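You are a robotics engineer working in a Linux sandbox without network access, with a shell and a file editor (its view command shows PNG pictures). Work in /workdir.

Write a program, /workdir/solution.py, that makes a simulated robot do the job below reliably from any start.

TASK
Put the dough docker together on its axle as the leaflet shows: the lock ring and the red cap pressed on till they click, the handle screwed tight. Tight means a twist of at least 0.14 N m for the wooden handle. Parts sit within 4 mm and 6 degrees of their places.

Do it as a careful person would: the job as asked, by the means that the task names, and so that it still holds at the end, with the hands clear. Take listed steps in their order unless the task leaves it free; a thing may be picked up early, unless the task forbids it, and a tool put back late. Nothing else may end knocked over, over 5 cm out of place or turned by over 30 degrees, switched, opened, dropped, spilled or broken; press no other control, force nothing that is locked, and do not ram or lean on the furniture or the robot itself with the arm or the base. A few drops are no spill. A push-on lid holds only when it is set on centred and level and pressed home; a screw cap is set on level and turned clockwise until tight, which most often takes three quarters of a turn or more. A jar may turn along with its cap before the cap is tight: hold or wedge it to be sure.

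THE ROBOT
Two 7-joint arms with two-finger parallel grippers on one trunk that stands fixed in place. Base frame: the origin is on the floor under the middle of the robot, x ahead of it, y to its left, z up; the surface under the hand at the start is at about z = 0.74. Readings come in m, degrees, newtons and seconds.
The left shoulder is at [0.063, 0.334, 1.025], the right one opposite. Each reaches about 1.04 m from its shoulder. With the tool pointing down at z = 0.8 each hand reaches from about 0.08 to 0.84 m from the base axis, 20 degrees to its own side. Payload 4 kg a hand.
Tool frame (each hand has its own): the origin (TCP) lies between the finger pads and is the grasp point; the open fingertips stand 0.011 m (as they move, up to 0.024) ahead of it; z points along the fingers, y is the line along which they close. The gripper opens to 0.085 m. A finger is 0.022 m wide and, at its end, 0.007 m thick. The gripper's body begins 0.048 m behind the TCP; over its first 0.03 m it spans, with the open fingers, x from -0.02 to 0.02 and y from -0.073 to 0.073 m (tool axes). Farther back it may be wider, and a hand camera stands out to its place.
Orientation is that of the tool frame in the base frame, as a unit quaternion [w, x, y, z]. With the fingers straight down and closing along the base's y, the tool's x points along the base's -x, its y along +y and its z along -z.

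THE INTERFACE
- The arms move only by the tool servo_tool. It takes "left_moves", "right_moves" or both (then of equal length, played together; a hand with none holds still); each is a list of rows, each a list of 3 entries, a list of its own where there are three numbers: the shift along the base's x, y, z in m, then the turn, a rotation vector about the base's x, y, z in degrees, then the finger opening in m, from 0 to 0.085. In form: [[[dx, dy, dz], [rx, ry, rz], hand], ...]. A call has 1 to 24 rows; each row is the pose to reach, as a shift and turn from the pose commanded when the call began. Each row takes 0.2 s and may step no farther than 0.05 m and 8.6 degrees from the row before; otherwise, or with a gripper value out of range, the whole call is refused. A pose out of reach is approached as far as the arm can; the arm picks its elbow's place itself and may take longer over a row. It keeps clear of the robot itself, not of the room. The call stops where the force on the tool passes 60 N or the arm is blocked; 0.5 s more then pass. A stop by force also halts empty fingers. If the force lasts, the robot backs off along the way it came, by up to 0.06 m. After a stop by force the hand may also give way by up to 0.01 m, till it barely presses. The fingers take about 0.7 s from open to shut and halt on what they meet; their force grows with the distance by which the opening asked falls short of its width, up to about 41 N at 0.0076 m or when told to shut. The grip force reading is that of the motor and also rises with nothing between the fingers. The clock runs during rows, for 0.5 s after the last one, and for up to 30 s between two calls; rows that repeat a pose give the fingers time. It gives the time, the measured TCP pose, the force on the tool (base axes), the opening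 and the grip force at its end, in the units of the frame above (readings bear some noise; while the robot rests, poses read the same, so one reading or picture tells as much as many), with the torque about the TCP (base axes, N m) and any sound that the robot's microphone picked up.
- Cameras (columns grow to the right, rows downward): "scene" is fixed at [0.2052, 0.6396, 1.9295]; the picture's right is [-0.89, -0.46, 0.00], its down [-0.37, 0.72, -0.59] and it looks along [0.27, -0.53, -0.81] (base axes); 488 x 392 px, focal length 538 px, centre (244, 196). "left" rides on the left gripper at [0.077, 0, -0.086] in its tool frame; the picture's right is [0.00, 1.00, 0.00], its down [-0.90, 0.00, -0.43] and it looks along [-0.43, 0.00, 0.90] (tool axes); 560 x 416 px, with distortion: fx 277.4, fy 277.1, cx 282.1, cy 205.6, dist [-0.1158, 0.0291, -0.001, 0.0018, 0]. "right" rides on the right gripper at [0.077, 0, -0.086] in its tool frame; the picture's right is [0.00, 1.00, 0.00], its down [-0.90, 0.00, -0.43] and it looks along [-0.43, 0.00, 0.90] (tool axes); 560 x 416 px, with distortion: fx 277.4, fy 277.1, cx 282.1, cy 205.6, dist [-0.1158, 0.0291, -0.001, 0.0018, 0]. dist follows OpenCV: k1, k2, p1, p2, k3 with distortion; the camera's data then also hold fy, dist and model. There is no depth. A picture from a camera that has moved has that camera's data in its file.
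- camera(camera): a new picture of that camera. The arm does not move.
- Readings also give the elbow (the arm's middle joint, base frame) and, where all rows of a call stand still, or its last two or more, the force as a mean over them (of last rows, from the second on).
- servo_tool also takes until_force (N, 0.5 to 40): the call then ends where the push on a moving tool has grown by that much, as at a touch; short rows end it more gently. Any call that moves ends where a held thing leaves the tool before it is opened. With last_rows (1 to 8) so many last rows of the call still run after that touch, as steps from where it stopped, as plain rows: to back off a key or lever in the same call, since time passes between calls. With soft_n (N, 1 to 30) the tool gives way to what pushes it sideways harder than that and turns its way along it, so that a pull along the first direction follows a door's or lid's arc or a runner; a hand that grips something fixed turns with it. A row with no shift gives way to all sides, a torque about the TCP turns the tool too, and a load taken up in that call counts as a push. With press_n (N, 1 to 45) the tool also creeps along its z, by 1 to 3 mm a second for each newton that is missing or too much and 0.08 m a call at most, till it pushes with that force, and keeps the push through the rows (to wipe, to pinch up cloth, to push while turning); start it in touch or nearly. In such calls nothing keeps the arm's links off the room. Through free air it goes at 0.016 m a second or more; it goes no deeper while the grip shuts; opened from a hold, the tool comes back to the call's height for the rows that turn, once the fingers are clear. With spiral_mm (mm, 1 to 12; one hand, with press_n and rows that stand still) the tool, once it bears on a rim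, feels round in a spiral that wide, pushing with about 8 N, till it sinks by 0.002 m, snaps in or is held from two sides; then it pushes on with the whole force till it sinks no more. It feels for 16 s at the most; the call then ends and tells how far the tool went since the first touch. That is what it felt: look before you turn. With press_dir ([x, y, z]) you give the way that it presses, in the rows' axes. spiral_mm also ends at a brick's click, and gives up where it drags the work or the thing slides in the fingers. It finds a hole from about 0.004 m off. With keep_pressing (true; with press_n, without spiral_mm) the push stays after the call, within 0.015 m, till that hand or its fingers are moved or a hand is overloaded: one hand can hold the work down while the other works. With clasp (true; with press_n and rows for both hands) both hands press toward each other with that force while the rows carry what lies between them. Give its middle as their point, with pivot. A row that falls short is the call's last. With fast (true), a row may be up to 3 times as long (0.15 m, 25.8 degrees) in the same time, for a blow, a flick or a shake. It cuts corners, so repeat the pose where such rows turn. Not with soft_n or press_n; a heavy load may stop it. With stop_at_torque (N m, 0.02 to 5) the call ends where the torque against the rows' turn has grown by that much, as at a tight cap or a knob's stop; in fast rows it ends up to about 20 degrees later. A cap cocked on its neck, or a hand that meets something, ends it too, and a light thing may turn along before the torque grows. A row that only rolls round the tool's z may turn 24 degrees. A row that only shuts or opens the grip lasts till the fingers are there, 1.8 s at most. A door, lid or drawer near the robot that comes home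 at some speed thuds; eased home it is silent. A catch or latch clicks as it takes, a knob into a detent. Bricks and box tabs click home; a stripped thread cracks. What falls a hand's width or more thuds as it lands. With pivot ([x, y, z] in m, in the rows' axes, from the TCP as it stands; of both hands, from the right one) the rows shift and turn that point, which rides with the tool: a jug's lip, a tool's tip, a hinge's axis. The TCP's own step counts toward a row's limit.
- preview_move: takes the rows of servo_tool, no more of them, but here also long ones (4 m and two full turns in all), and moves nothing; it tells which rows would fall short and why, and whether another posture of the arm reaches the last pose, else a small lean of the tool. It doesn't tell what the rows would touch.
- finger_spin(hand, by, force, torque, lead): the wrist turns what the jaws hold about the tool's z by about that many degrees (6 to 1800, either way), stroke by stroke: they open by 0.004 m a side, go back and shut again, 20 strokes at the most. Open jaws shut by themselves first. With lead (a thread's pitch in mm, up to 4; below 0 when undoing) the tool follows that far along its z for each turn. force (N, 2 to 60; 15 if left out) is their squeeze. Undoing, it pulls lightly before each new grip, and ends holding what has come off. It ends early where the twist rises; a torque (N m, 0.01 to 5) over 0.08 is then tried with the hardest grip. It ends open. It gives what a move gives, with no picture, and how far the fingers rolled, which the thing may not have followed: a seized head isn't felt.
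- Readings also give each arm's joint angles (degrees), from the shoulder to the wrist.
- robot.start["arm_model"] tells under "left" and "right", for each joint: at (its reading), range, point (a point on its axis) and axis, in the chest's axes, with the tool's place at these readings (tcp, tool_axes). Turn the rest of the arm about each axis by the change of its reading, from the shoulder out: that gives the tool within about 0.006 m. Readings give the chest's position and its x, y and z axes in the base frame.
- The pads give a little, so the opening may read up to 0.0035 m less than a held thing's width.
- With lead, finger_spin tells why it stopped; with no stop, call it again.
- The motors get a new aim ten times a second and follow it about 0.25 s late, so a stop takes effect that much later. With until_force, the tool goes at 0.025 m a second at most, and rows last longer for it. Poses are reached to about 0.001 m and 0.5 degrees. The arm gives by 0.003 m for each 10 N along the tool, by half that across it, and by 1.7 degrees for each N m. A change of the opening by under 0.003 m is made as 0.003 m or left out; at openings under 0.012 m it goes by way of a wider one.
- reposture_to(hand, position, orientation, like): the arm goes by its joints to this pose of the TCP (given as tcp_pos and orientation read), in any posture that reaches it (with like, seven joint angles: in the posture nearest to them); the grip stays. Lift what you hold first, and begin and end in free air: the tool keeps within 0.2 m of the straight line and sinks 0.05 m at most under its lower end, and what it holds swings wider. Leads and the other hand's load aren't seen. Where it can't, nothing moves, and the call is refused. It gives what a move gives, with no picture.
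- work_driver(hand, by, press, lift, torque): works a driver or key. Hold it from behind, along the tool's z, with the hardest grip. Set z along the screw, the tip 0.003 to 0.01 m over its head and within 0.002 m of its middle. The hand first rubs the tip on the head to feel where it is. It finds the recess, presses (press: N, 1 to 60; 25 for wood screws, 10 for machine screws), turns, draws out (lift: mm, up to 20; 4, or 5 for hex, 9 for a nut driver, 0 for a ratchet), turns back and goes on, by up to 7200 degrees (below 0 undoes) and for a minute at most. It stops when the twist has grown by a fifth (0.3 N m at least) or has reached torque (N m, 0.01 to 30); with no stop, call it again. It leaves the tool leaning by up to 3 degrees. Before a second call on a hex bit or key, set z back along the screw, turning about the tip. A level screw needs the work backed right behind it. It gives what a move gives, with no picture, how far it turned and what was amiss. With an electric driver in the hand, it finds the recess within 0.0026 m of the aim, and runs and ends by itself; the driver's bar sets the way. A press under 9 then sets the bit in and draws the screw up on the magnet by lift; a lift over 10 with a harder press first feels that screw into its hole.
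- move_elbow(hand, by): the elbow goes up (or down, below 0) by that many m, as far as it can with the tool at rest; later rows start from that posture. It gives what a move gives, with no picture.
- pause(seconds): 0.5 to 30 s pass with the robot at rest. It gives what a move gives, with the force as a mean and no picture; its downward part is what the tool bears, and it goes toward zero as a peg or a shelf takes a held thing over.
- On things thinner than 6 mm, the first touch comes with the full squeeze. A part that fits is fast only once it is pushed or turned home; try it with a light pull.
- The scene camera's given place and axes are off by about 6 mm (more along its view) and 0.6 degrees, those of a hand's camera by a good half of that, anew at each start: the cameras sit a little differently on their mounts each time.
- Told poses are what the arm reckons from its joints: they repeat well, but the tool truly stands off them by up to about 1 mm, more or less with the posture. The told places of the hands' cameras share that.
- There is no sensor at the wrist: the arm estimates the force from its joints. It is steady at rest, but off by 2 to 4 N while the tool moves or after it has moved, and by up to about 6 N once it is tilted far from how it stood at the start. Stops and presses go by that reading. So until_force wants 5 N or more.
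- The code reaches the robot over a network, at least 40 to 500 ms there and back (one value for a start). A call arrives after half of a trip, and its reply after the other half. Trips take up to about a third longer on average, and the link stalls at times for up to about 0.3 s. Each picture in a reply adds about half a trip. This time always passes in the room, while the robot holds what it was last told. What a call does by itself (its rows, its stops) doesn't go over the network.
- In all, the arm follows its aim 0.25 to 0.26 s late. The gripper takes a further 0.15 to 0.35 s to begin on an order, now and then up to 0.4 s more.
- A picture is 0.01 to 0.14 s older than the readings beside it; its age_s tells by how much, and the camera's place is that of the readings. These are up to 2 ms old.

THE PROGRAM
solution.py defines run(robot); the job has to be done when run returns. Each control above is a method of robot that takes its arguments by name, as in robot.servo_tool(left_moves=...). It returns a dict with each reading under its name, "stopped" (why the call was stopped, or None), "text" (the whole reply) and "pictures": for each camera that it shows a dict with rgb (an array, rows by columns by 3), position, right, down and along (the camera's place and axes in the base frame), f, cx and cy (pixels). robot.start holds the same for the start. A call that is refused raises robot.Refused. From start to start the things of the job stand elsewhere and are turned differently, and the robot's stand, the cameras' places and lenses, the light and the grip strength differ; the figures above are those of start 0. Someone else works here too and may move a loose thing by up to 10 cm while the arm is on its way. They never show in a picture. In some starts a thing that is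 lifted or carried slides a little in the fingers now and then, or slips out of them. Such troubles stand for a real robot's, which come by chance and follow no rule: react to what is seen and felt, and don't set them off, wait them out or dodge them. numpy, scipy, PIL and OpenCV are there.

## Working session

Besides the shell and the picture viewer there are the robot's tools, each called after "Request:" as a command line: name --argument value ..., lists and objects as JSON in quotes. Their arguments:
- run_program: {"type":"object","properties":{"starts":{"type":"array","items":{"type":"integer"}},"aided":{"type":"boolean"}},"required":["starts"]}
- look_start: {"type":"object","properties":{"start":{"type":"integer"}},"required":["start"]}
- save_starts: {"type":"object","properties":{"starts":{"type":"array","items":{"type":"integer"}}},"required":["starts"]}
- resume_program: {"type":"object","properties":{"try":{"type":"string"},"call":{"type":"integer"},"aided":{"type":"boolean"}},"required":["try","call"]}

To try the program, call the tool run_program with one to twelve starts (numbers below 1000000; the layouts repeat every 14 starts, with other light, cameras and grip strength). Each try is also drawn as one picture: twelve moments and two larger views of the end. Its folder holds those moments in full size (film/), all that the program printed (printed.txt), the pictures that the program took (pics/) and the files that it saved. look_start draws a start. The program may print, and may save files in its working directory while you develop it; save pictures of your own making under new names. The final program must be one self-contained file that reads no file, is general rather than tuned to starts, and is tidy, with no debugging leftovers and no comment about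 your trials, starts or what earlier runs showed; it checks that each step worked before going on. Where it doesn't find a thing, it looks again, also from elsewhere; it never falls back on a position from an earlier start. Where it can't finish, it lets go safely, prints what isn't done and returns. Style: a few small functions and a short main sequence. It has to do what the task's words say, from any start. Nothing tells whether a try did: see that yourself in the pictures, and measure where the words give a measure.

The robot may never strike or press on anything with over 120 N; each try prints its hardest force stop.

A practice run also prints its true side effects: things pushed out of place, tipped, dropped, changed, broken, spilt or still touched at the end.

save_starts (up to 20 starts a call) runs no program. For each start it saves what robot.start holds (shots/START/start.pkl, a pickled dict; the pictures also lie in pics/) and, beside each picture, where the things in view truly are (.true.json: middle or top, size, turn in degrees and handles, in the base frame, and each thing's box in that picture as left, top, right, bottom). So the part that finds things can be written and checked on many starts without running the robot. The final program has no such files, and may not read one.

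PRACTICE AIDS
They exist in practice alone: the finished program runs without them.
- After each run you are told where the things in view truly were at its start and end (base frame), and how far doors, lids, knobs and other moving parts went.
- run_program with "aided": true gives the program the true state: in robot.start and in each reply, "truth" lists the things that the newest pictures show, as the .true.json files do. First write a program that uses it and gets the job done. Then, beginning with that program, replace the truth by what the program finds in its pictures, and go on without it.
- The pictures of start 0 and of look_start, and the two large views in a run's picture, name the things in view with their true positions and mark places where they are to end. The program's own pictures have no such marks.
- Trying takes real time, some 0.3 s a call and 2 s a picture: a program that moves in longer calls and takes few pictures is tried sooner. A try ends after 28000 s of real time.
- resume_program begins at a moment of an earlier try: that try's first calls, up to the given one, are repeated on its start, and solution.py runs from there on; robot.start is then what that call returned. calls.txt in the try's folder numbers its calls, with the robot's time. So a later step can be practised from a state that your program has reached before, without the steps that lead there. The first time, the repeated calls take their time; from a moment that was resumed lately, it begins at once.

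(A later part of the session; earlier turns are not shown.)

```bash
cd /workdir && sed -n 420,830p solution.py
```

```text
    return np.concatenate([local - rectangle[2], rectangle[0] - local], -1)


def bench_relief(board):
    """The table, the board, its block and pegs, the leaflet, and the room beyond the table."""
    relief = Relief()
    relief.add(laid_out(board, BOARD), BOARD_Z)
    relief.add(laid_out(board, square(0.066)), BLOCK_Z)
    relief.add(laid_out(board, square(0.026)), STUB_Z)
    for peg in PEGS:
        relief.add(laid_out(board, circle(0.008) + peg), BOARD_Z + 0.02)
    for behind in np.arange(0, 0.16, 0.004):
        strip = [(LEAFLET_FOOT + x, y) for x in (behind, 0.2) for y in (-LEAFLET_HALF, LEAFLET_HALF)]
        relief.add(laid_out(board, strip), BOARD_Z + behind * LEAFLET_SLOPE)
    return relief


# ---------------------------------------------------------------- finding things

LEVEL = (0.01, 0.01, 0.0001, 0.01, 0.01, 20)
FREE = (0.01, 0.01, 0.005, 15, 15, 15)
OVERTURNED = frame(turn([180, 0, 0]))


class Thing:
    def __init__(self, kind, pose, quality=0.0):
        self.kind, self.pose, self.quality, self.shape = kind, pose, quality, SHAPES[kind]
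        self.level = abs(wrap(lean(pose), 90)) < 5 if kind in TALL else abs(wrap(lean(pose), 180)) < 2
        self.examined = False  # from near by, and from several sides

    @property
    def points(self):
        return carry(self.pose, self.shape.points)

    @property
    def bottom(self):
        return self.points[:, 2].min()

    @property
    def top(self):
        return self.points[:, 2].max()

    def overlaps(self, other):
        hulls = [cv2.convexHull(thing.points[:, :2].astype(np.float32) / MM) for thing in (self, other)]
        return cv2.intersectConvexConvex(*hulls)[0] > 0.4 * min(map(cv2.contourArea, hulls))


def colour_maps(views, z):
    """How strongly each cell of the level plane at z shows each colour, as a mean over the pictures."""
    sums, count = dict.fromkeys(COLOURS, np.zeros(GRID.shape[:2])), 0.2
    for view in views:
        pixels = view.project(np.dstack([GRID, np.full(GRID.shape[:2], z)]))
        seen = view.shows(pixels)
        logs = np.log(sample(view.rgb, pixels) + 12)
        logs[~seen] = np.median(logs[seen], 0) if seen.any() else 3
        around = cv2.medianBlur((80 * (logs - 2.45)).astype(np.uint8), 51) / 80 + 2.456
        maps = {colour: (logs - around) @ weights for colour, weights in COLOURS.items()}
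        maps['wood'] = maps['wood'] - np.maximum(maps['red'], 0) - 2 * np.maximum(maps['brass'] - 0.1, 0)
        sums, count = {c: sums[c] + seen * np.clip(maps[c], -0.2, 0.6) for c in maps}, count + seen
    return {colour: (total / count).astype(np.float32) for colour, total in sums.items()}


def likeness(strength, points):
    """How well the hull of the points, seen from above, matches a colour map around each cell."""
    hull = cv2.convexHull(np.rint(0.8 * points[:, 1::-1] / CELL + 40).astype(np.int32))
    inside = cv2.fillConvexPoly(np.zeros((81, 81), np.float32), hull, 1)
    rim = cv2.dilate(inside, np.ones((11, 11))) - cv2.dilate(inside, np.ones((3, 3)))
    return cv2.filter2D(strength, -1, cv2.GaussianBlur(inside / inside.sum() - rim / rim.sum(), (0, 0), 1.5))


def peaks(score, least):
    """The cells where a score is highest within 2 cm, the best first."""
    cells = np.argwhere((score >= cv2.dilate(score, np.ones((19, 19)))) & (score > least))
    return sorted(map(tuple, cells), key=lambda cell: -score[cell])


def views_of(views, point, count=5):
    """The pictures that show a point from nearest by."""
    showing = [v for v in views if v.shows(v.project(point + 0.01 * np.r_[np.eye(3), -np.eye(3)])).all()]
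    return sorted(showing, key=lambda view: np.linalg.norm(view.pose[:3, 3] - point))[:count]


def spin_to_fit(views, kind, pose):
    """The pose turned about its own z so that its square and its spikes match best."""
    if kind in ('collar', 'cap') or (kind in TALL and lean(pose) > 45):
        return pose
    turned = [pose @ upright((0, 0, 0), yaw) for yaw in np.arange(0, 90, 6 if kind == 'wheel' else 15)]
    return max(turned, key=lambda p: support(views, SHAPES[kind], p, 0.002))


def settle(views, kind, pose, freedom, slack=0.004):
    """The thing fitted near a rough pose whose turn about its own z isn't known."""
    for _ in range(2):
        pose = fit(views, SHAPES[kind], spin_to_fit(views[:3], kind, pose), freedom, slack)
    return Thing(kind, pose, np.mean(sorted(support([view], SHAPES[kind], pose) for view in views)[-3:]))


def tipped(tilt, azimuth):
    return turn(azimuth * UP) @ turn([0, tilt, 0])


def resting(kind, axes, at, floor):
    return frame(axes, (*at, floor - (SHAPES[kind].points @ axes[2]).min()))


def likely_poses(kind, axes, at, board):
    """How a part may rest at a place: on the board or the table, or leaning on the board's edge."""
    out, radius = beyond(board, BOARD, at), SHAPES[kind].radius
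    poses = [resting(kind, axes, at, BOARD_Z if out.max() < 0.004 else TABLE_Z)]
    if lean(axes) > 45:
        along = 0.008 * heading(bearing(axes[:, 2])) if kind in TALL else 0.004 * np.cross(axes[:, 2], UP)
        return [nudged(poses[0], steps * along, yaw * UP) for yaw in (0, 180) for steps in range(-2, 3)]
    if kind not in TALL and -0.004 < out.max() < radius + 0.006:
        tilt = np.degrees(np.arctan2(BOARD_Z - TABLE_Z, radius))
        poses.append(resting(kind, tipped(tilt, bearing(board[:, 0]) + 90 * out.argmax()), at, TABLE_Z))
    return poses


def sunk(thing, board):
    """How deep a thing would reach into the board."""
    points = thing.points
    return np.minimum(BOARD_Z - points[:, 2], -beyond(board, BOARD, points[:, :2]).max(1)).max()


def best_fit(views, kind, poses, board, unusual=False):
    """The best fit from the most promising of some rough poses, set onto the surface that it all but touches."""
    if len(poses) > 4:
        poses = [fit(views[:3], SHAPES[kind], pose, LEVEL, 0.004, shares=(1, 1, 0.6, 0.3)) for pose in poses]
        poses.sort(key=lambda pose: -support(views[:3], SHAPES[kind], pose, 0.002))
    best = max((settle(views, kind, pose, LEVEL if Thing(kind, pose).level else FREE) for pose in poses[:4]),
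               key=lambda thing: thing.quality + 0.05 * thing.level - 50 * max(0, sunk(thing, board) - 0.002))
    drop = min(TABLE_Z - best.bottom, BOARD_Z - best.bottom, key=abs)
    doubt = 0.15 * unusual + 0.06 * max(0, 3 - len(views))
    return Thing(kind, nudged(best.pose, drop * UP) if abs(drop) < 0.005 else best.pose, best.quality - doubt)


def is_overturned_cap(views, thing):
    """Whether what was taken for the cap's dome is dark in the middle, and so is its open end."""
    if thing.kind != 'cap' or lean(thing.pose) > 45:
        return False
    rings = carry(thing.pose, [np.c_[circle(width), np.full(36, thing.shape.height / 2)] for width in (0.004, 0.016)])
    middle, rim = np.mean([sample(view.rgb, view.project(rings))[..., 0].mean(1) for view in views], 0)
    return middle < 0.8 * rim


def identify(views, kind, axes, at, board):
    """The part of a kind that fits best at a place; a ring that fits poorly may be tipped up."""
    poses = likely_poses(kind, axes, at, board)
    thing = best_fit(views, kind, poses, board, unusual=kind not in TALL and lean(axes) > 45)
    if kind not in TALL and thing.quality < 0.8:
        others = [resting(kind, tipped(tilt, azimuth), at, Thing(kind, poses[0]).bottom)
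                  for tilt in (30, 60, 89) for azimuth in range(0, 360, 30)]
        thing = max(thing, best_fit(views, kind, others, board, unusual=True), key=lambda thing: thing.quality)
    if is_overturned_cap(views, thing):
        return best_fit(views, kind, [pose @ OVERTURNED for pose in poses], board)
    return thing


def clearest(things):
    """The things by falling quality, without those that lie where a clearer one does."""
    chosen = []
    for thing in sorted(things, key=lambda thing: -thing.quality - 0.15 * thing.examined):
        if not any(thing.overlaps(other) for other in chosen):
            chosen.append(thing)
    return chosen


def postures(kind):
    """How a kind is looked for: the axes it may have, how high over the board, and in how many pictures at least."""
    yield [np.eye(3)], 0.008, 1
    on_side = [tipped(94.4 if kind == 'core' else 90, azimuth) for azimuth in range(0, 180, 15)]
    if kind in TALL:
        yield on_side, 0.008, 1
    if kind == 'wheel':  # on edge, it looks from one side like any bright edge
        yield [axes @ turn(15 * UP) for axes in on_side], 0.028, 3


def search(views, board, kinds, around=None):
    """The loose parts of these kinds that the pictures show, the clearest first."""
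    maps, found = functools.lru_cache(lambda height: colour_maps(views, BOARD_Z + height)), []
    on_table = beyond(board, TABLE, GRID).max(-1) < 0
    on_table &= bench_relief(board).heights[::round(CELL / MM), ::round(CELL / MM)] < BOARD_Z + 0.03
    if around is not None:
        on_table &= np.linalg.norm(GRID - around[:2], axis=-1) < 0.14
    for kind in kinds:
        shape = SHAPES[kind]
        for ways, height, fewest in postures(kind):
            scores = np.array([likeness(maps(height)[shape.colour], shape.points @ axes.T) for axes in ways])
            for cell in peaks(scores.max(0) * on_table, 0.08)[:NEEDED[kind] + 6]:
                near = views_of(views, np.r_[GRID[cell], BOARD_Z])
                if len(near) >= fewest:
                    found.append(identify(near, kind, ways[scores[:, cell[0], cell[1]].argmax()], GRID[cell], board))
    return clearest([thing for thing in found if thing.quality > 0.45])


def find_board(views, stack):
    """The board's frame: under the axle, with x toward the leaflet. None if the axle isn't seen."""
    last = stack[-1] if stack else Thing('stub', upright(STUB_Z * UP))
    topmost = last if last.top > TIP_Z else Thing('tip', upright(TIP_Z * UP))
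    strength, found = colour_maps(views, last.top - 0.006)[last.shape.colour], []
    for cell in peaks(likeness(strength, last.shape.points), 0.03):
        near = views_of(views, np.r_[GRID[cell], last.top])
        if len(near) > (1 if stack else 2) and len(found) < 8:
            low = settle(near, last.kind, upright((*GRID[cell], last.pose[2, 3])), LEVEL)
            high = settle(near, topmost.kind, upright((*low.pose[:2, 3], topmost.pose[2, 3])), LEVEL, 0.003)
            found.append((low.quality * high.quality, *low.pose[:2, 3]))
    quality, x, y = max(found, default=(0, 0, 0))
    rim = np.linspace(BOARD, np.roll(BOARD, -1, 0), 40, endpoint=False)[3:-2]
    outward = 0.004 * np.array([(0, -1), (1, 0), (0, 1), (-1, 0)])

    def contrast(board):
        total = 0
        for view in views:
            pixels = np.array([view.project(laid_out(board, (rim + way).reshape(-1, 2))) for way in (-outward, outward)])
            inner, outer = np.log(sample(view.rgb, pixels) + 12) @ (-1, 0, 1)
            total += np.clip(inner - outer, -0.1, 0.1)[view.shows(pixels).all(0)].sum()
        return total

    yaws = np.arange(-40, 40, 0.25)
    scores = np.convolve([contrast(upright((x, y, BOARD_Z), yaw)) for yaw in yaws], np.hanning(9), 'same')
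    return upright((x, y, BOARD_Z), yaws[scores.argmax()]) if quality > 0.08 else None


def calibrate(views):
    """Finds how each camera really sits on its hand, from flat parts seen from many sides."""
    marks, sightings = [], []
    for view in views:
        maps = colour_maps([view], BOARD_Z + 0.008)
        for kind in ('wheel', 'spacer'):
            shape = SHAPES[kind]
            for cell in peaks(likeness(maps[shape.colour], shape.points), 0.15):
                thing = settle([view], kind, upright((*GRID[cell], BOARD_Z + shape.height / 2)), LEVEL)
                if thing.quality < 0.7:
                    continue
                at = thing.pose[:3, 3]
                same = [i for i, mark in enumerate(marks) if np.linalg.norm(mark - at) < 0.028]
                if not same:
                    marks.append(at)
                sightings.append((view, same[0] if same else len(marks) - 1, view.project(at)))
    arms = list({view.arm.name: view.arm for view in views}.values())
    marks, spread = np.reshape(marks, (-1, 3)), np.tile([0.005] * 3 + [0.5] * 3, len(arms))

    def misses(unknowns):
        errors, shifts = unknowns[:len(spread)], unknowns[len(spread):].reshape(-1, 2) * MM
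        for arm, error in zip(arms, (errors * spread).reshape(-1, 6)):
            arm.mount_error = frame(turn(error[3:]), error[:3])
        places = marks + np.c_[shifts, np.zeros(len(marks))]
        return np.r_[np.ravel([view.project(places[i]) - pixel for view, i, pixel in sightings]), 0.3 * errors]

    best = least_squares(misses, np.zeros(len(spread) + 2 * len(marks)), loss='soft_l1', f_scale=0.3)
    misses(best.x)
    for view in views:
        view.mask_hand()


# ---------------------------------------------------------------- the arms

WIDEST = 0.085
WRIST = 0.3095  # from the TCP back to the wrist
TOUCH = 6  # N


class Setback(Exception):
    """Something went otherwise than planned; a new look and a new try may mend it."""


class GiveUp(Exception):
    """The job can't be finished."""


class Arm:
    """One arm: its readings, the pose it was last told (aim), and its moves."""

    def __init__(self, robot, name):
        self.robot, self.name, self.side = robot, name, 1 if name == 'left' else -1
        self.shoulder = robot.start['chest position'] + np.array([0.06, 0.33 * self.side, 0])
        self.home = frame(tool_axes(19 * self.side, 4), (0.50, 0.48 * self.side, 1.08))
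        self.mount_error, self.opening, self.held, self.clicked = np.eye(4), WIDEST, None, False
        self.read(robot.start)
        self.aim = self.pose

    def read(self, reply):
        w, x, y, z = reply[self.name + '_orientation']
        self.pose = frame(Rotation.from_quat([x, y, z, w]).as_matrix(), reply[self.name + '_tcp_pos'])
        self.gap, self.force, self.moment = (reply[f'{self.name}_{what}'] for what in ('finger_gap', 'force', 'moment'))
        self.clicked |= any(sound in str(reply.get('heard')) for sound in ('snap', 'click'))
        self.reply = reply

    def rows(self, poses):
        return {self.name + '_moves': [[(pose[:3, 3] - self.aim[:3, 3]).tolist(),
                                        turn_between(self.aim, pose).tolist(), float(self.opening)] for pose in poses]}

    def follow(self, path, **options):
        """Runs along the poses; False if it stopped or fell short."""
        path = through([self.aim] + path, 0.046)
        for first in range(0, len(path), 20):
            poses = path[first:first + 20]
            self.read(self.robot.servo_tool(**self.rows(poses), **options))
            short = 'out of reach' in self.reply['text'] and self.distance_to(poses[-1]) > 0.002
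            if "on the row's line" in self.reply['text']:
                self.aim = min(through([self.aim] + poses, 0.0003, 0.3), key=self.distance_to)
            else:
                self.aim = self.pose if short or 'now the measured' in self.reply['text'] else poses[-1]
            if short or self.reply['stopped']:
                return False
        return True

    def distance_to(self, pose):
        return np.linalg.norm(self.pose[:3] - pose[:3], axis=0) @ (0.02, 0.02, 0.02, 1)

    def move(self, goal, step=0.04, **options):
        return self.follow(between(self.aim, goal, step), **options)

    def rise(self, height, **options):
        return self.move(nudged(self.aim, height * UP), **options)

    def lower(self, depth, step=0.005):
        """Goes down till it touches something; False if it did."""
        return self.rise(-depth, step=step, until_force=TOUCH) and self.pose[2, 3] < self.aim[2, 3] + 0.003

    def grip(self, opening):
        self.opening = float(np.clip(opening, 0, WIDEST))
        self.follow([self.aim])

    def look(self):
        return View(self.robot.camera(camera=self.name)['pictures'][self.name], self)

    def unfold(self):
        """Takes the elbow-up posture at its home, from which the whole table is in reach."""
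        x, y, z, w = Rotation.from_matrix(self.home[:3, :3]).as_quat().tolist()
        self.read(self.robot.reposture_to(hand=self.name, position=self.home[:3, 3].tolist(),
                                          orientation=[w, x, y, z], like=[-19, 20, 0, 80, 0, 76, 0]))
        self.aim = self.home

    @property
    def twist(self):
        """How far the elbow has swung aside or the wrist has flipped; from 1 on, joints may run out."""
        angles = np.abs(self.reply[self.name + '_joint angles'])
        return max(angles[2] / 60, angles[4] / 90)

    def swivel(self, tool):
        """How far a tool pose is turned from pointing away from the shoulder."""
        return wrap(attitude(tool)[0] - bearing(tool[:3, 3] - self.shoulder))

    def reaches(self, tool):
        wrist = tool[:3, 3] - WRIST * tool[:3, 2]
        return 0.27 < np.linalg.norm(wrist - self.shoulder) < 0.728 and wrist[0] > 0.16

    def drawn_in(self, tool):
        """The pose shifted toward the shoulder till it is in reach."""
        inward = unit((self.shoulder - tool[:3, 3]) * (1, 1, 0))
        return next(filter(self.reaches, (frame(tool[:3, :3], tool[:3, 3] + inward * by * MM) for by in range(0, 200, 3))), tool)

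    def can_follow(self, poses):
        """Asks the robot itself whether its joints allow these poses, one after the other."""
        try:
            return 'would fall short' not in self.robot.preview_move(**self.rows(poses))['text']
        except self.robot.Refused:
            return False

    def swing(self, start, end):
        """Poses from one tool pose to another that turn the way the wrist can."""
        ends = [(*tool[:3, 3], bearing(tool[:3, 3] - self.shoulder) + self.swivel(tool), *attitude(tool)[1:])
                for tool in (start, end)]
        change = np.subtract(ends[1], ends[0])
        count = 1 + int(max(np.linalg.norm(change[:3]) / 0.04, np.abs(change[3:]).sum() / 7.5))
        return [self.drawn_in(frame(tool_axes(*at[3:]), at[:3])) for at in np.linspace(*ends, count + 1)[1:-1]] + [end]

    def climb(self, tool, height):
        """Up from a tool pose to a height: straight while in reach, then drawn in toward the shoulder."""
        poses = [tool]
        while poses[-1][2, 3] < height - 1e-6:
            poses.append(self.drawn_in(nudged(poses[-1], min(0.02, height - poses[-1][2, 3]) * UP)))
        return poses


# ---------------------------------------------------------------- planning

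# Where a part's middle may lie on the pads: along the tool's x, and behind the fingertips.
PAD_SPOTS = ((0, 0.010), (-0.002, 0.005), (0, 0.0025), (-0.007, 0.002), (-0.007, 0.001), (-0.009, 0.001),
             (0.004, 0.002), (0.007, 0.003))
BEST_TILT = 22
PUSH = 0.05


class Grasp:
    """A way to hold a part: by which arm, from which tool pose, and how the part then sits in the hand."""

    def __init__(self, arm, thing, tool, width, spare):
        self.arm, self.tool, self.width, self.opening = arm, tool, width, min(width + spare, WIDEST)
        self.kind, self.shape, self.in_hand = thing.kind, thing.shape, np.linalg.inv(tool) @ thing.pose
        self.seems_lower = 0.0  # by how much the camera misjudges the held part's height

    @property
    def pose(self):
        return self.arm.pose @ self.in_hand

    @property
    def bottom(self):
        return self.pose[2, 3] - self.shape.height / 2

    @property
    def lost(self):
        return self.arm.gap < self.width - 0.006

    @property
    def tilt(self):
        """The tool's tilt with which the part is upright; None where it is pinched by its ends."""
        x, y, z = self.in_hand[:3, 2]
        return np.degrees(np.arctan2(x, -z)) if abs(y) < 0.3 else None
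```

```bash
cd /workdir && sed -n 830,1220p solution.py
```

```text
def bulk(gap, grasp=None):
    """Points on the hand, and on what it holds."""
    load = [carry(grasp.in_hand, grasp.shape.points[::5])] if grasp else []
    return np.vstack([*hand_points(round(gap, 3)), *load])


def route(arm, goal, relief, hand):
    """A low, clear way to a tool pose: up, across and down, in short steps where it is narrow."""
    start = arm.aim
    lowest = max(min(start[2, 3], goal[2, 3]), 0.88 if apart(start, goal) > 0.05 else 0)
    for margin in (0.018, 0.006):
        grown = relief.grown(margin)
        free = [end[2, 3] + margin + 0.004 - grown.headroom(carry(end, hand)) for end in (start, goal)]
        for height in np.arange(lowest, 1.25, 0.03):
            up, down = arm.climb(start, max(height, free[0])), arm.climb(goal, max(height, free[1]))
            across = [up[-1]] + arm.swing(up[-1], down[-1])
            slanted = [pose for leg in (up, down) for pose in leg if apart(pose, leg[0]) > 1e-6]
            checked = [up[-1]] + through(across, margin) + slanted
            if all(grown.headroom(carry(pose, hand)) > margin for pose in checked) and all(map(arm.reaches, across)):
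                return through(up + across + down[::-1], 2.5 * margin)
    return None


def pinches(thing):
    """Ways to pinch a thing: the hand's azimuth, the width, and the point between the pads."""
    kind, pose = thing.kind, thing.pose
    if abs(wrap(lean(pose), 180)) < 12:
        step = 90 if kind in TALL else 15 if kind == 'wheel' else 10
        point = pose[:3, 3] + UP * {'core': 0.030, 'handle': 0.012, 'cap': -0.002}.get(kind, 0)
        return [(bearing(pose[:3, 0]) + turned, WIDTHS[kind], point) for turned in range(0, 360, step)]
    points = [carry(pose, along * UP) for along in ((0.012, -0.008, 0.024, -0.028) if kind in TALL else (0,))]
    ways = [(bearing(pose[:3, 2]) + turned, WIDTHS[kind], point) for turned in (0, 180) for point in points]
    if abs(lean(pose) - 90) < 15 and thing.shape.height < WIDEST:
        ways += [(bearing(pose[:3, 2]) + turned, thing.shape.height, pose[:3, 3]) for turned in (90, 270)]
    return ways


def pad_spots(thing, axes, bite):
    """Where a thing's middle may lie on the pads; a leaning rim has to reach into them by `bite`."""
    if thing.level:
        return PAD_SPOTS
    rim = np.linspace(-0.5, 0.5, 9)[:, None] * thing.shape.height * (thing.pose[:3, 2] @ axes)
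    return [(x, depth) for depth in np.array([10, 5, 3.5, 2, 1, 0, -1]) * MM for x in np.array([0, -4, 4, -7, 7]) * MM
            if np.minimum(depth - rim[:, 2], 0.011 - np.abs(x + rim[:, 0])).max() > bite]


def reachable_pinches(arms, thing, bite):
    """The arm, the tool pose and the width of each pinch that is in reach, the plain ones first."""
    options, best_tilt = [], 55 if upside_down(thing.pose) else BEST_TILT
    for (azimuth, width, point), tilt in itertools.product(pinches(thing), range(-38, 63, 5)):
        axes = tool_axes(azimuth, tilt)
        for arm, (rank, (x, depth)) in itertools.product(arms, enumerate(pad_spots(thing, axes, bite))):
            tool = frame(axes, point - axes @ (x, 0, fingertip(width) - depth))
            if arm.reaches(tool) and abs(arm.swivel(tool)) < 150:
                cost = abs(arm.swivel(tool)) / 40 + abs(tilt - best_tilt) / 12 + 0.4 * rank \
                    + np.linalg.norm(point - arm.shoulder) / 0.2 + (width != WIDTHS[thing.kind])
                options.append((cost, arm, tool, width))
    return [option[1:] for option in sorted(options, key=lambda option: option[0])]


def grasps(arms, thing, relief, suits):
    """The suitable grasps of a thing that are clear of all else: the deep and roomy ones first."""
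    with_it = Relief(relief.heights.copy())
    with_it.add(thing.points)
    for bite in (0,) if thing.level else (0.006, 0.004, 0.002):
        options = reachable_pinches(arms, thing, bite)
        for spare, finger_margin, body_margin in ((0.016, 0.004, 0.014), (0.009, 0.002, 0.004)):
            around_fingers, around_body = relief.grown(finger_margin), with_it.grown(body_margin)
            for arm, tool, width in options:
                grasp = Grasp(arm, thing, tool, width, spare)
                fingers, body = hand_points(width, grasp.opening)
                if suits(grasp) and around_fingers.headroom(carry(tool, fingers)) > 0.001 \
                        and around_body.headroom(carry(tool, body)) > 0.004:
                    yield grasp


def holding_upright(arm, in_hand, at, swivel):
    """The tool pose that holds a part upright at a place, turned by `swivel` from straight out."""
    tool = upright(at) @ np.linalg.inv(in_hand)
    return upright(at, bearing(at - arm.shoulder) + swivel - attitude(tool)[0]) @ np.linalg.inv(in_hand)


def poised(kind, axle):
    """Where a part's middle is held before it goes on, with room for a slide in the fingers."""
    return np.r_[axle[:2, 3], (STUD_Z if kind == 'cap' else TIP_Z) + 0.013 + 0.58 * SHAPES[kind].height]


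def fit_to_mount(grasp, board):
    """Whether the part can go from this grasp straight onto the axle."""
    if grasp.tilt is None or not 11 < grasp.tilt < 38 or (grasp.kind in TALL and lean(grasp.tool @ grasp.in_hand) > 12):
        return False
    at = poised(grasp.kind, board) + 0.006 * UP
    swivels = (0,) if grasp.kind in ('collar', 'cap') else (-50, 50)
    return all(grasp.arm.reaches(holding_upright(grasp.arm, grasp.in_hand, at, swivel)) for swivel in swivels)


def fit_to_stand(grasp):
    """Whether the hand stays above the board when it stands the part upright."""
    return grasp.tilt is not None and abs(grasp.tilt) < 64


def free_places(board, relief, near):
    """Places on the board with room around them, the roomiest and nearest first."""
    places = laid_out(board, [(x, y) for x in np.arange(-0.145, 0.01, 0.025) for y in np.arange(-0.35, 0.36, 0.025)])
    room, from_axle = relief.room(places), np.linalg.norm(places - board[:3, 3], axis=1)
    cost = np.linalg.norm(places - near, axis=1) - 20 * np.minimum(room, 0.065) - 10 * np.minimum(from_axle, 0.16)
    return [places[i] for i in np.argsort(cost) if room[i] > 0.04][:12:2]


def put_downs(grasp, places, relief):
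    """Tool poses that set a part down at free places: upright if they can, else with its top toward the shoulder."""
    arm, (fingers, body) = grasp.arm, hand_points(grasp.width, grasp.width + 0.02)
    taken = grasp.tool @ grasp.in_hand
    if upside_down(taken):  # it is turned over in two goes, by way of its side
        taken = nudged(taken, rotation=-90 * grasp.tool[:3, 1])
    for at in places:
        if fit_to_stand(grasp):
            tools = [holding_upright(arm, grasp.in_hand, at, swivel) for swivel in (0, 45, -45, 90, -90, 135, -135)]
        else:
            turns = bearing(arm.shoulder - at) - bearing(taken[:3, 2]) + np.array([0, 45, -45, 90, -90])
            tools = [frame(turn(by * UP) @ taken[:3, :3], at) @ np.linalg.inv(grasp.in_hand) for by in turns]
        for tool in tools:
            tool = nudged(tool, (BOARD_Z - carry(tool @ grasp.in_hand, grasp.shape.points)[:, 2].min()) * UP)
            if arm.reaches(tool) and abs(arm.swivel(tool)) < 150:
                lift = max(0, 0.001 - relief.headroom(carry(tool, fingers)), 0.01 - relief.headroom(carry(tool, body)))
                if lift < (1e-4 if grasp.kind in TALL else 0.009):
                    yield nudged(tool, lift * UP)


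def push_ways(thing, board, relief):
    """Ways to slide a thing and the tool's axes for it: first those that give it room, with a plain posture."""
    ways = [heading(bearing(board[:, 0]) + turned) for turned in range(0, 360, 15)]
    places, options = thing.pose[:3, 3] + PUSH * np.array([0 * UP] + ways), []
    from_axle = np.linalg.norm(places - board[:3, 3], axis=1)
    from_edge = beyond(board, BOARD, places[:, :2]).max(1) * np.sign(BOARD_Z - 0.005 - thing.bottom)
    merits = np.minimum(from_axle, 0.14) + np.minimum(relief.room(places), 0.08) + np.minimum(from_edge, 0.03) \
        - 0.5 * np.maximum(np.abs(places[:, 0] - 0.6), 0.15)
    for way, gain in zip(ways, merits[1:] - merits[0]):
        if gain > -0.01 and all(relief.headroom(thing.points + share * PUSH * way) > -0.002 for share in (0.3, 0.6, 1)):
            for turned, tilt, spin in itertools.product((0, 15, -15, 90, -90, 180), (15, 30, 42), (0, 90, -90)):
                axes = tool_axes(bearing(way) + turned, tilt) @ turn(spin * UP)
                options.append(((abs(tilt - 30) + abs(turned) + abs(spin) / 4) / 4000 - gain, way, axes))
    return [option[1:] for option in sorted(options, key=lambda option: option[0])]


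def pushes(arms, thing, board, relief, on_top):
    """Start and end of a stroke with shut fingers that slides a thing, from behind it or from on top of it."""
    fingers, body = hand_points(0.0)
    with_it = Relief(relief.heights.copy())
    with_it.add(thing.points)
    around_start, around_fingers, around_body = with_it.grown(0.004), relief.grown(0.002), relief.grown(0.006)
    spots = thing.pose[:3, 3] + np.outer((0, 0.008), heading(bearing((thing.pose - board)[:, 3])))
    for spot, (way, axes) in itertools.product(spots, push_ways(thing, board, relief)):
        tips = fingers @ axes.T
        low = tips[tips[:, 2] < tips[:, 2].min() + (0.001 if on_top else 0.008)]
        middle = spot - low.mean(0)
        behind = 0 if on_top else ((middle + low) @ way).max() - (thing.points @ way).min() + 0.012
        floor = thing.top if on_top else max(thing.bottom, 0 if thing.level else BOARD_Z)
        start = frame(axes, (*(middle - behind * way)[:2], floor + 0.002 - tips[:, 2].min()))
        end = nudged(start, (PUSH + min(behind, 0.012)) * way)
        if around_start.headroom(carry(start, fingers)) > 0.001 and all(
                around_fingers.headroom(carry(tool, fingers)) > 0.001 and around_body.headroom(carry(tool, body)) > 0.005
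                for tool in [start] + between(start, end, 0.01)):
            for arm in sorted(arms, key=lambda arm: np.linalg.norm(middle - arm.shoulder)):
                if arm.reaches(start) and arm.reaches(end) and abs(arm.swivel(start)) < 150:
                    yield arm, start, end


# ---------------------------------------------------------------- the workplace

# Where the left hand looks over the table from (x, y, z, azimuth, tilt); the right one mirrors it.
LOOKOUTS = ((0.58, 0.32, 1.08, 0, 20), (0.60, 0.16, 1.04, -65, 25), (0.58, 0.05, 1.08, 0, 20),
            (0.56, 0.10, 1.06, 55, 25), (0.47, 0.10, 1.01, -10, 30))
SHIFTS = ((0, 0, 0), (0.02, 0.06, -0.02), (0.02, -0.06, 0.0))


class Workplace:
    """The two arms, and what is known of the board, the loose parts and the parts on the axle."""

    def __init__(self, robot):
        self.robot, self.arms = robot, [Arm(robot, 'left'), Arm(robot, 'right')]
        self.board, self.bench, self.axle = None, None, upright(TIP_Z * UP)
        self.loose, self.stack, self.doubt = [], [], None

    def relief(self, without=None, finished=False):
        """All that stands on the table; with `finished`, as if the docker were complete."""
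        if self.board is None:
            return Relief()
        relief = Relief(self.bench.heights.copy())
        relief.add(laid_out(self.board, circle(0.022)), TIP_Z)
        for thing in self.loose + self.stack:
            if thing is not without:
                relief.add(thing.points)
        if finished:
            relief.add(laid_out(self.board, circle(0.060)), POST_Z)
            relief.add(laid_out(self.board, circle(0.036)), STUD_Z)
        return relief

    def wanted(self, kind):
        return NEEDED[kind] - sum(thing.kind == kind for thing in self.stack)

    def nearest_arm(self, at):
        return min(self.arms, key=lambda arm: np.linalg.norm(at - arm.shoulder))

    def travel(self, arm, goal):
        path = route(arm, goal, self.relief(), bulk(arm.held.width if arm.held else arm.opening, arm.held))
        if path is None:
            raise Setback('no clear way for the hand')
        if not arm.follow(path):
            if arm.reply['stopped']:
                raise Setback(arm.reply['stopped'])
            arm.follow(path[:np.argmin([arm.distance_to(pose) for pose in path])][:-5:-1])
            raise Setback('the arm fell short')
        if arm.distance_to(goal) > 0.0018:  # in free air, this means that the robot's own aim is another
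            arm.aim = arm.pose
            arm.move(goal)

    def park(self, arm):
        if arm.distance_to(arm.home) > 0.01:
            self.travel(arm, arm.home)
        if arm.twist > 0.3:
            arm.unfold()

    def make_way(self, arm):
        self.park(self.arms[arm is self.arms[0]])

    def go(self, arm, goal):
        """Moves a hand to a pose, after the other one has gone out of its way."""
        self.make_way(arm)
        if arm.twist > 1 and apart(arm.aim, goal) > 0.05:
            self.park(arm)
        self.travel(arm, goal)

    def masked(self, view):
        """A picture for finding loose parts: what the block and the axle cover is left out."""
        view.hide(column(self.board, square(0.064), BOARD_Z, BLOCK_Z))
        view.hide(column(self.board, circle(0.008), BLOCK_Z, TIP_Z))
        for thing in self.stack:
            view.hide(thing.points)
        return view

    def look_from(self, arm, tools):
        """Pictures from those of the poses that are in reach and clear."""
        relief, hand = self.relief().grown(0.02), np.vstack(hand_points(WIDEST))
        views = []
        for tool in tools:
            tool = arm.climb(tool, tool[2, 3] + max(0, 0.025 - relief.headroom(carry(tool, hand))))[-1]
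            if arm.reaches(tool) and relief.headroom(carry(tool, hand)) > 0.02:
                self.go(arm, tool)
                views.append(arm.look())
        return views

    def survey(self, shift):
        return [view for arm in self.arms for view in self.look_from(arm, [
            frame(tool_axes(azimuth * arm.side, tilt), np.add((x, y * arm.side, z), shift))
            for x, y, z, azimuth, tilt in LOOKOUTS])]

    def note_board(self, views):
        """Takes the board's place from the pictures, unless it is as it was known."""
        board = find_board(views, self.stack)
        if board is not None and (self.board is None or np.abs(laid_out(board - self.board, BOARD)).max() > 0.008):
            self.board, self.bench = board, bench_relief(board)
            for pose in [self.axle] + [thing.pose for thing in self.stack]:
                pose[:2, 3] = board[:2, 3]

    def note_parts(self, views, kinds, around=None):
        """Takes the parts that the pictures show, and keeps those known before unless they show them gone."""
        views = [self.masked(view) for view in views]
        things = search(views, self.board, [kind for kind in kinds if self.wanted(kind)], around)
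        for old in self.loose:
            near = views_of(views, old.pose[:3, 3])
            if len(near) < 2 or max(support([view], old.shape, old.pose, 0.003) for view in near) > 0.35:
                things.append(old)
        things = clearest(things)
        self.loose = [thing for kind in NEEDED for thing in [t for t in things if t.kind == kind][:self.wanted(kind)]]

    def known(self, kind):
        """The loose parts of a kind, the nearest to the axle first."""
        return sorted((thing for thing in self.loose if thing.kind == kind), key=lambda t: apart(t.pose, self.board))

    def lacks(self, kind):
        return len(self.known(kind)) < self.wanted(kind)

    def look_everywhere(self, shift=(0, 0, 0)):
        views = self.survey(shift)
        self.note_board(views)
        self.note_parts(views, NEEDED)

    def look_around(self, at, kinds):
        """Looks at a place from three sides and notes the parts of these kinds around it."""
        arm, tools = self.nearest_arm(at), []
        for swivel, back in ((-35, 0.06), (0, -0.01), (35, 0.06)):
            azimuth = bearing(at - arm.shoulder) + swivel
            ways = [arm.drawn_in(frame(tool_axes(azimuth, tilt), (*at[:2], 0.88) - (back + tilt / 500) * heading(azimuth)))
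                    for tilt in (25, 10, -5, -20)]
            tools.append(next(filter(arm.reaches, ways), ways[0]))
        self.note_parts(self.look_from(arm, tools), kinds, around=at)
        for thing in self.loose:
            thing.examined |= apart(thing.pose, frame(at=at)) < 0.04

    def begin(self):
        """Brings the arms into posture, and finds the cameras' errors, the board and the parts."""
        for arm in self.arms:
            arm.move(frame(arm.aim[:3, :3], arm.home[:3, 3] + (-0.1, 0, 0.04)))
            arm.unfold()
        views = []
        for shift in SHIFTS:
            views += self.survey(shift)
            calibrate(views)
            self.note_board(views)
            if self.board is not None:
                return self.note_parts(views, NEEDED)
        raise GiveUp('the axle is not to be seen')

    def lose(self, thing):
        """Forgets a part, and keeps its place in mind for a new look."""
        self.loose = [other for other in self.loose if other is not thing]
        self.doubt = thing.pose[:3, 3]

    def parts(self, kind):
        """The loose parts of a kind, after a near look at doubtful ones and a new search if there are none."""
        for shift in SHIFTS:
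            if not self.known(kind):
                self.look_everywhere(shift)
            for thing in self.known(kind):
                if not (thing.examined or thing.level and thing.quality > 0.6):
                    self.lose(thing)
                    self.look_around(thing.pose[:3, 3], [kind])
            if self.known(kind):
                return self.known(kind)
        raise GiveUp(f'no {kind} is to be seen')


# ---------------------------------------------------------------- fetching

def allows(place, relief, arm, hand, *tools):
    """Whether there is a clear way to each of these poses, and the arm's joints allow the visit."""
    poses, relief = [arm.aim], relief.grown(0.006)  # with room to spare, so that there is a way back, too
    for tool in tools:
        if route(arm, nudged(tool, 0.03 * UP), relief, hand) is None:
            return False
        above = arm.climb(tool, tool[2, 3] + 0.06)[-1]
        poses += arm.swing(poses[-1], above)[::-6][::-1] + [tool, above]
    place.make_way(arm)
    return arm.can_follow(poses[1:25])


def plan_direct(place, thing, finished=False):
    """A grasp from which the part can go straight onto the axle; a leaning one has to be laid flat first."""
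    if not thing.level:
        return None
    relief = place.relief(thing, finished)
    options = itertools.islice(grasps(place.arms, thing, relief, lambda grasp: fit_to_mount(grasp, place.board)), 12)
    return next((g for g in options if allows(place, relief, g.arm, bulk(g.opening, g), g.tool)), None)


def plan_relay(place, thing):
    """A grasp from which the part can be put down at a free place, upright if that can be done."""
    relief = place.relief(thing)
    places, grown = free_places(place.board, relief, thing.pose[:3, 3]), relief.grown(0.008)
    for suits in (fit_to_stand, lambda grasp: not fit_to_stand(grasp)):
        pairs = ((grasp, tool) for grasp in itertools.islice(grasps(place.arms, thing, relief, suits), 200)
                 for tool in itertools.islice(put_downs(grasp, places, grown), 2))
        for grasp, tool in itertools.islice(pairs, 12):
            if allows(place, relief, grasp.arm, bulk(grasp.opening, grasp), grasp.tool, tool):
                return grasp
    return None


def confirm(place, thing, arm, tool):
    """Looks at a part from just above a tool pose, and corrects its place."""
    place.go(arm, arm.climb(tool, tool[2, 3] + 0.07)[-1])
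    view, poses = place.masked(arm.look()), [thing.pose]
    if thing.kind == 'handle' and lean(thing.pose) > 45:
        poses.append(thing.pose @ frame(at=-0.007 * UP) @ OVERTURNED)
    fits = [fit([view], thing.shape, pose, LEVEL, 0.004) for pose in poses]
    pose = max(fits, key=lambda pose: support([view], thing.shape, pose))
    thing.pose, least = pose, 0.35 if thing.examined or thing.kind in TALL else 0.6
    if support([view], thing.shape, pose) < least or is_overturned_cap([view], thing):
        place.lose(thing)
        raise Setback(f'the {thing.kind} does not lie as it seemed to')


def pick(place, thing, grasp, plan):
    """Takes a part up: after a near look from above the grasp, the grasp is planned anew."""
    grasp.arm.opening = grasp.opening
    confirm(place, thing, grasp.arm, grasp.tool)
    grasp = plan(place, thing)
    if grasp is None:
```

```bash
cd /workdir && sed -n 1220,1581p solution.py
```

```text
    if grasp is None:
        place.lose(thing)
        raise Setback(f'no room for the fingers at the {thing.kind}')
    arm, above = grasp.arm, 0.05 if thing.kind in TALL else 0.03
    arm.opening = grasp.opening
    place.go(arm, nudged(grasp.tool, above * UP))
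    place.lose(thing)
    if not arm.lower(above):
        if arm.pose[2, 3] > grasp.tool[2, 3] + 0.002:
            raise Setback(f'the fingers met something over the {thing.kind}')
        arm.move(nudged(arm.pose, 0.001 * UP))
    grasp.in_hand = np.linalg.inv(arm.pose) @ thing.pose
    grasp.in_hand[1, 3] = 0
    arm.grip(grasp.width - 0.012)
    if abs(arm.gap - grasp.width) > 0.0045:
        raise Setback(f'the fingers missed the {thing.kind}')
    arm.held, place.doubt = grasp, None
    return grasp


def put_down(place, grasp):
    """Sets the held part down at a free place, and looks how it has come to rest."""
    arm, relief, hand = grasp.arm, place.relief(), bulk(grasp.width, grasp)
    tools = put_downs(grasp, free_places(place.board, relief, grasp.pose[:3, 3]), relief.grown(0.008))
    tool = next((tool for tool in itertools.islice(tools, 12) if allows(place, relief, arm, hand, tool)), grasp.tool)
    place.go(arm, nudged(tool, 0.018 * UP))
    arm.lower(0.012)
    arm.lower(arm.aim[2, 3] - tool[2, 3] + 0.001, step=0.002)
    placed, arm.held = Thing(grasp.kind, grasp.pose), None
    arm.grip(grasp.width + 0.02)
    place.loose.append(placed)
    arm.follow(arm.climb(arm.aim, arm.aim[2, 3] + 0.05))
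    place.look_around(placed.pose[:3, 3], [grasp.kind])


def shove(arm, stroke):
    if arm.lower(0.04):
        arm.move(nudged(arm.aim, stroke), step=0.005, until_force=2 * TOUCH)
        arm.move(nudged(arm.aim, -0.1 * stroke))


def drag(arm, thing, stroke):
    """Bears on a part, or into its bore, and draws it along."""
    arm.lower(0.04)
    arm.lower(thing.top - thing.pose[2, 3] + 0.002, step=0.002)
    arm.move(nudged(arm.pose, -0.003 * UP))
    arm.move(nudged(arm.aim, stroke), step=0.005, until_force=3 * TOUCH)


def push_aside(place, thing):
    """Slides a part that can't be gripped to where it has more room; False if there is no way to."""
    relief = place.relief(thing)
    for on_top in (False, True):
        for arm, start, end in itertools.islice(pushes(place.arms, thing, place.board, relief, on_top), 12):
            if allows(place, relief, arm, bulk(0), start, end):
                arm.opening = 0
                place.go(arm, nudged(start, 0.04 * UP))
                place.lose(thing)
                if on_top:
                    drag(arm, thing, (end - start)[:3, 3])
                else:
                    shove(arm, (end - start)[:3, 3])
                arm.follow(arm.climb(arm.aim, start[2, 3] + 0.05))
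                arm.opening = WIDEST
                place.look_around(thing.pose[:3, 3], [thing.kind])
                return True
    return False


def ease(place, thing):
    """Makes a part easier to take: moves it, or else one of its neighbours."""
    for near in sorted(place.loose, key=lambda other: apart(other.pose, thing.pose)):
        if apart(near.pose, thing.pose) < 0.1:
            grasp = plan_relay(place, near)
            if grasp:
                return put_down(place, pick(place, near, grasp, plan_relay))
            if push_aside(place, near):
                return None
    place.lose(thing)
    raise Setback(f'the {thing.kind} can be neither gripped nor pushed')


def fetch(place, kind):
    """Takes up a part of a kind, in a grasp from which it can go onto the axle."""
    for _ in range(5):
        things = place.parts(kind)
        for thing in things:
            grasp = plan_direct(place, thing)
            if grasp:
                return pick(place, thing, grasp, plan_direct)
        ease(place, things[0])
    raise Setback(f'found no way to take the {kind}')


def clear_the_axle(place):
    """Moves the parts that the growing stack would put out of the hands' reach."""
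    for _ in range(8):
        near = sorted((thing for thing in place.loose if apart(thing.pose, place.board) < 0.13),
                      key=lambda thing: apart(thing.pose, place.board))
        thing = next((thing for thing in near if not plan_direct(place, thing, finished=True)), None)
        if thing is None:
            return
        ease(place, thing)


def draw_back(place):
    """Puts down what the hands hold, and takes them clear of the work."""
    for arm in place.arms:
        if arm.held and arm.held.lost:
            place.doubt, arm.held = arm.held.pose[:3, 3], None
        if not arm.held:
            arm.grip(max(arm.opening, arm.gap + 0.01))
        if arm.aim[2, 3] < arm.home[2, 3] - 0.01:
            arm.follow(arm.climb(arm.aim, arm.aim[2, 3] + 0.05))
        if arm.held:
            put_down(place, arm.held)
    for arm in place.arms:
        place.park(arm)


def recover(place, thorough):
    """After a setback: draws the hands back and looks again; if thorough, also pushes a part that was missed."""
    draw_back(place)
    if place.doubt is not None:
        place.look_around(place.doubt, NEEDED)
        missed = [thing for thing in place.loose if apart(thing.pose, frame(at=place.doubt)) < 0.01]
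        if thorough and missed and missed[0].quality > 0.6:
            push_aside(place, missed[0])
        place.doubt = None
    if place.board is not None and (thorough or any(map(place.lacks, NEEDED))):
        place.look_everywhere()


# ---------------------------------------------------------------- mounting

SQUARE_HOLED = ('wheel', 'spacer', 'lock ring')
ON_AXLE = (0.0003, 0.0003, 0.003, 0.02, 0.02, 10)
LOWEST_Z = 0.895  # any lower, and the axle would meet the palm of a hand that holds a ring
# Where a part is offered, try by try: ahead of and beside the measured place (mm).
OFFERS = ((0, 0), (-1, 0), (1, 0), (-0.5, 0.9), (-0.5, -0.9), (0.5, 0.9), (0.5, -0.9), (-2, 0), (2, 0))
HARDEST_PRESS = 52  # N
TIGHT = 0.35  # N m; the 0.14 that is asked, and room for the reading's error


def entry(kind):
    """The height at which a part begins to go on."""
    return STUD_Z if kind == 'cap' else POST_Z if kind in SQUARE_HOLED else TIP_Z


def over_axle(place, grasp):
    """The tool pose that holds a part over the axle, with its square in line."""
    at = poised(grasp.kind, place.axle)
    tool = holding_upright(grasp.arm, grasp.in_hand, at, 0)
    if grasp.kind not in (*SQUARE_HOLED, 'core'):
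        return tool
    below = place.board if grasp.kind == 'core' else place.axle
    askew = wrap(bearing(below[:, 0]) - bearing((tool @ grasp.in_hand)[:, 0]), 90)
    return holding_upright(grasp.arm, grasp.in_hand, at, askew)


def see_held(view, grasp, pose, play):
    """The held part's pose as the picture shows it; its height may differ from the given one by about `play`."""
    view.unmask()  # the fingers hide nothing of what lies between them
    if grasp.kind in SQUARE_HOLED:
        return settle([view], grasp.kind, pose, (0.003, 0.003, play, 0.02, 0.02, 10), 0.003).pose
    for _ in range(2):
        pose = fit([view], grasp.shape, pose, (0.003, 0.003, play, 0.02, 0.02, 0.02))
    return pose


def sag(view, grasp):
    """How much lower the held part seems than where it was gripped."""
    return (grasp.pose - see_held(view, grasp, grasp.pose, play=0.003))[2, 3]


def see_target(place, view, kind):
    """The pose of what a part goes onto: the handle, the top of the core, or the axle's tip."""
    shape = SHAPES['handle' if kind == 'cap' else 'post' if kind in SQUARE_HOLED else 'tip']
    shifts, yaws, fits = (0, -0.003, 0.003), (0,) if shape is SHAPES['tip'] else range(0, 90, 15), []
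    for known in (place.board, place.axle):
        expected = frame(place.axle[:3, :3], (*known[:2, 3], entry(kind) - shape.points[:, 2].max()))
        guesses = [nudged(expected, (x, y, 0), yaw * UP) for x, y, yaw in itertools.product(shifts, shifts, yaws)]
        guesses.sort(key=lambda pose: -support([view], shape, pose, 0.002))
        fits += [fit([view], shape, guess, LEVEL, 0.002) for guess in [expected] + guesses[:5]]
    pose = max(fits, key=lambda pose: support([view], shape, pose))
    if support([view], shape, pose) < 0.3:
        raise Setback('the top of the axle is not to be seen')
    return pose


def sight(place, grasp):
    """Holds a part just short of the axle, and measures it and what it goes onto in one picture."""
    arm, tool = grasp.arm, over_axle(place, grasp)
    place.go(arm, nudged(tool, -(grasp.shape.radius + 0.024) * heading(attitude(tool)[0])))
    view = arm.look()
    slid = sag(view, grasp) - grasp.seems_lower if grasp.kind in FASTENINGS else 0
    held = see_held(view, grasp, nudged(grasp.pose, -slid * UP) if slid > 0.002 else grasp.pose, play=1e-5)
    grasp.in_hand = np.linalg.inv(arm.pose) @ held
    view.mask_hand()
    view.hide(carry(held, grasp.shape.points))
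    place.axle = see_target(place, view, grasp.kind)


def thread(place, grasp):
    """Lowers a held part till it is past the point where it could catch; False if the fingers lost it."""
    arm, top, enough = grasp.arm, entry(grasp.kind), 0.003 if grasp.kind in FASTENINGS else 0.006
    if grasp.kind in FASTENINGS:  # these go on by so little that a slide in the fingers has to be known
        grasp.seems_lower = sag(arm.look(), grasp)
    for offer in OFFERS:
        sight(place, grasp)
        above = over_axle(place, grasp)
        above = nudged(above, turn(attitude(above)[0] * UP) @ (*offer, 0) * MM)
        if arm.move(above) and arm.lower(grasp.bottom - top - 0.005):
            arm.lower(0.009 + enough, step=0.002)
        if grasp.lost or grasp.bottom < top - enough:
            return not grasp.lost
        if grasp.kind == 'handle':  # should its thread have caught, it would lift the axle
            arm.follow(around(place, nudged(arm.aim, 0.002 * UP), 20))
        arm.rise(above[2, 3] - arm.aim[2, 3])
    raise Setback(f'the {grasp.kind} would not go on')


def around(place, tool, degrees):
    """Poses that lead a tool round the axle; clockwise it also bears down a little, as a thread wants."""
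    axis, shares = place.axle[:3, 3], np.linspace(0, degrees, 2 + int(abs(degrees) / 6))[1:]
    return [upright(axis + 0.008 * by / 360 * UP, by) @ frame(at=-axis) @ tool for by in shares]


def let_go(place, grasp, seat):
    """Lowers a threaded part as far as the hand can, and lets it slide to its seat."""
    arm = grasp.arm
    if not grasp.lost:
        arm.lower(max(0, grasp.bottom - (seat if grasp.kind == 'core' else max(seat, LOWEST_Z))))
        if grasp.kind == 'handle':  # its thread is started, so that it stands
            arm.follow(around(place, nudged(arm.aim, -0.003 * UP), -45), stop_at_torque=TIGHT)
    arm.held = None
    arm.grip(grasp.width + 0.014)


def find_on_axle(place, arm, kind, seat):
    """The part as it is seen on the axle, at its seat or hanging above it; None if it isn't seen."""
    outward, top, shape = bearing(place.axle[:3, 3] - arm.shoulder), entry(kind), SHAPES[kind]
    at, views = np.r_[place.axle[:2, 3], max(TIP_Z, seat + shape.height) + 0.025], []
    for azimuth in outward + np.array([0, 35, -35]):
        place.go(arm, frame(tool_axes(azimuth, 35), at - 0.085 * heading(azimuth)))
        views.append(arm.look())
        if kind in SQUARE_HOLED:
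            views[-1].hide(column(place.axle, square(0.017), seat + shape.height, TIP_Z))
        found = [settle(views, kind, upright((*at[:2], z + shape.height / 2)), ON_AXLE, 0.003)
                 for z in np.arange(seat, top + 0.006, 0.01)]
        thing = max(found, key=lambda thing: thing.quality * (thing.bottom > seat - 0.006)
                    + 0.1 * (abs(thing.bottom - seat) < 0.008))
        if thing.quality > 0.45 and thing.bottom > seat - 0.006 and apart(thing.pose, place.axle) < 0.01:
            return thing
    return None


def mount(place, kind, seat):
    """Fetches a part, puts it on the axle, and looks whether it has come down to its seat."""
    grasp = fetch(place, kind)
    for arm in place.arms:
        arm.clicked = False
    threaded = thread(place, grasp)
    let_go(place, grasp, seat)
    seated = Thing(kind, upright((*place.axle[:2, 3], seat + grasp.shape.height / 2), bearing(grasp.pose[:, 0])))
    place.stack.append(seated)
    seen = insist(place, find_on_axle, grasp.arm, kind, seat)
    place.stack.pop()
    if seen is None:
        insist(place, Workplace.look_everywhere)
        if not (threaded and place.lacks(kind)):
            raise Setback(f'the {kind} fell beside the axle')
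    elif seen.bottom > seat + 0.009:
        seen.examined = True
        place.loose.append(seen)
        raise Setback(f'the {kind} hangs above its seat')
    place.stack.append(seated)
    if kind in TALL:
        place.axle = seated.pose


def press(place, kind):
    """Presses the topmost part down with the fingertips, till it clicks."""
    if any(arm.clicked for arm in place.arms):
        return
    top = np.r_[place.axle[:2, 3], place.stack[-1].top]
    arm, (opening, spot) = place.nearest_arm(top), (0.025, -0.010) if kind == 'lock ring' else (0.0, -0.002)
    tilted = [tool_axes(bearing(top - arm.shoulder), tilt) for tilt in range(8, 30, 3)]
    tools = [frame(axes, top - axes @ (spot, 0, fingertip(opening)) + 0.03 * UP) for axes in tilted]
    above, arm.opening = next(filter(arm.reaches, tools), tools[-1]), opening
    place.go(arm, above)
    arm.lower(0.03)
    for _ in range(20):
        if not arm.clicked and arm.force[2] < HARDEST_PRESS and arm.pose[2, 3] > above[2, 3] - 0.036:
            arm.rise(-0.004)
    arm.move(above)
    if not arm.clicked:
        raise Setback(f'the {kind} did not click')


def screw(place, kind):
    """Turns the handle clockwise, a quarter turn a stroke, till it is tight."""
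    arm, handle = place.nearest_arm(place.axle[:3, 3]), place.stack[-1]
    seen = find_on_axle(place, arm, kind, handle.bottom) or handle
    place.axle, outward = seen.pose, bearing(place.axle[:3, 3] - arm.shoulder)
    axes = tool_axes(outward + 45, BEST_TILT)
    start = frame(axes, carry(seen.pose, 0.01 * UP) - axes @ (0, 0, fingertip(WIDTHS[kind]) - 0.01))
    stroke = [start] + around(place, start, -90)
    arm.opening = 0.046
    place.go(arm, around(place, start, wrap(bearing(seen.pose[:, 0]) - outward, 90) - 45)[-1])
    for _ in range(45):
        if turn_between(arm.aim, stroke[-1])[2] > -10:
            arm.follow(stroke[::-1])
        arm.grip(WIDTHS[kind] - 0.003)  # a light grip slips before the thread could strip
        width = arm.gap
        if not arm.follow([pose for pose in stroke if turn_between(arm.aim, pose)[2] < -1], stop_at_torque=0.3):
            arm.follow(around(place, arm.aim, -4))
        loaded, prised = arm.moment[2], arm.gap > width + 0.0005
        arm.grip(0.046)
        if prised and loaded - arm.moment[2] > TIGHT:
            handle.pose = place.axle = upright(handle.pose[:3, 3], attitude(arm.pose)[0])
            return
    raise Setback('the handle does not get tight')


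# ---------------------------------------------------------------- the job

FASTENINGS = {'lock ring': press, 'handle': screw, 'cap': press}


def insist(place, action, *arguments):
    """Does one piece of the job, with a new try after each setback."""
    for attempt in range(10):
        try:
            if attempt:
                recover(place, thorough=attempt % 2 == 0)
            return action(place, *arguments)
        except (Setback, place.robot.Refused) as setback:
            print(f'Setback: {setback}.')
    raise GiveUp('of too many setbacks')


def withdraw(place):
    for _ in range(3):
        with contextlib.suppress(Setback, place.robot.Refused):
            return draw_back(place)


def run(robot):
    place, to_do = Workplace(robot), list(STEPS)
    try:
        insist(place, Workplace.begin)
        insist(place, clear_the_axle)
        for kind, seat in STEPS:
            insist(place, mount, kind, seat)
            if kind in FASTENINGS:
                insist(place, FASTENINGS[kind], kind)
            to_do.pop(0)
        print('The docker is put together.')
    except GiveUp as reason:
        print(f'Not done, because {reason}. Still to be fitted: {", ".join(kind for kind, _ in to_do)}.')
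    withdraw(place)
```

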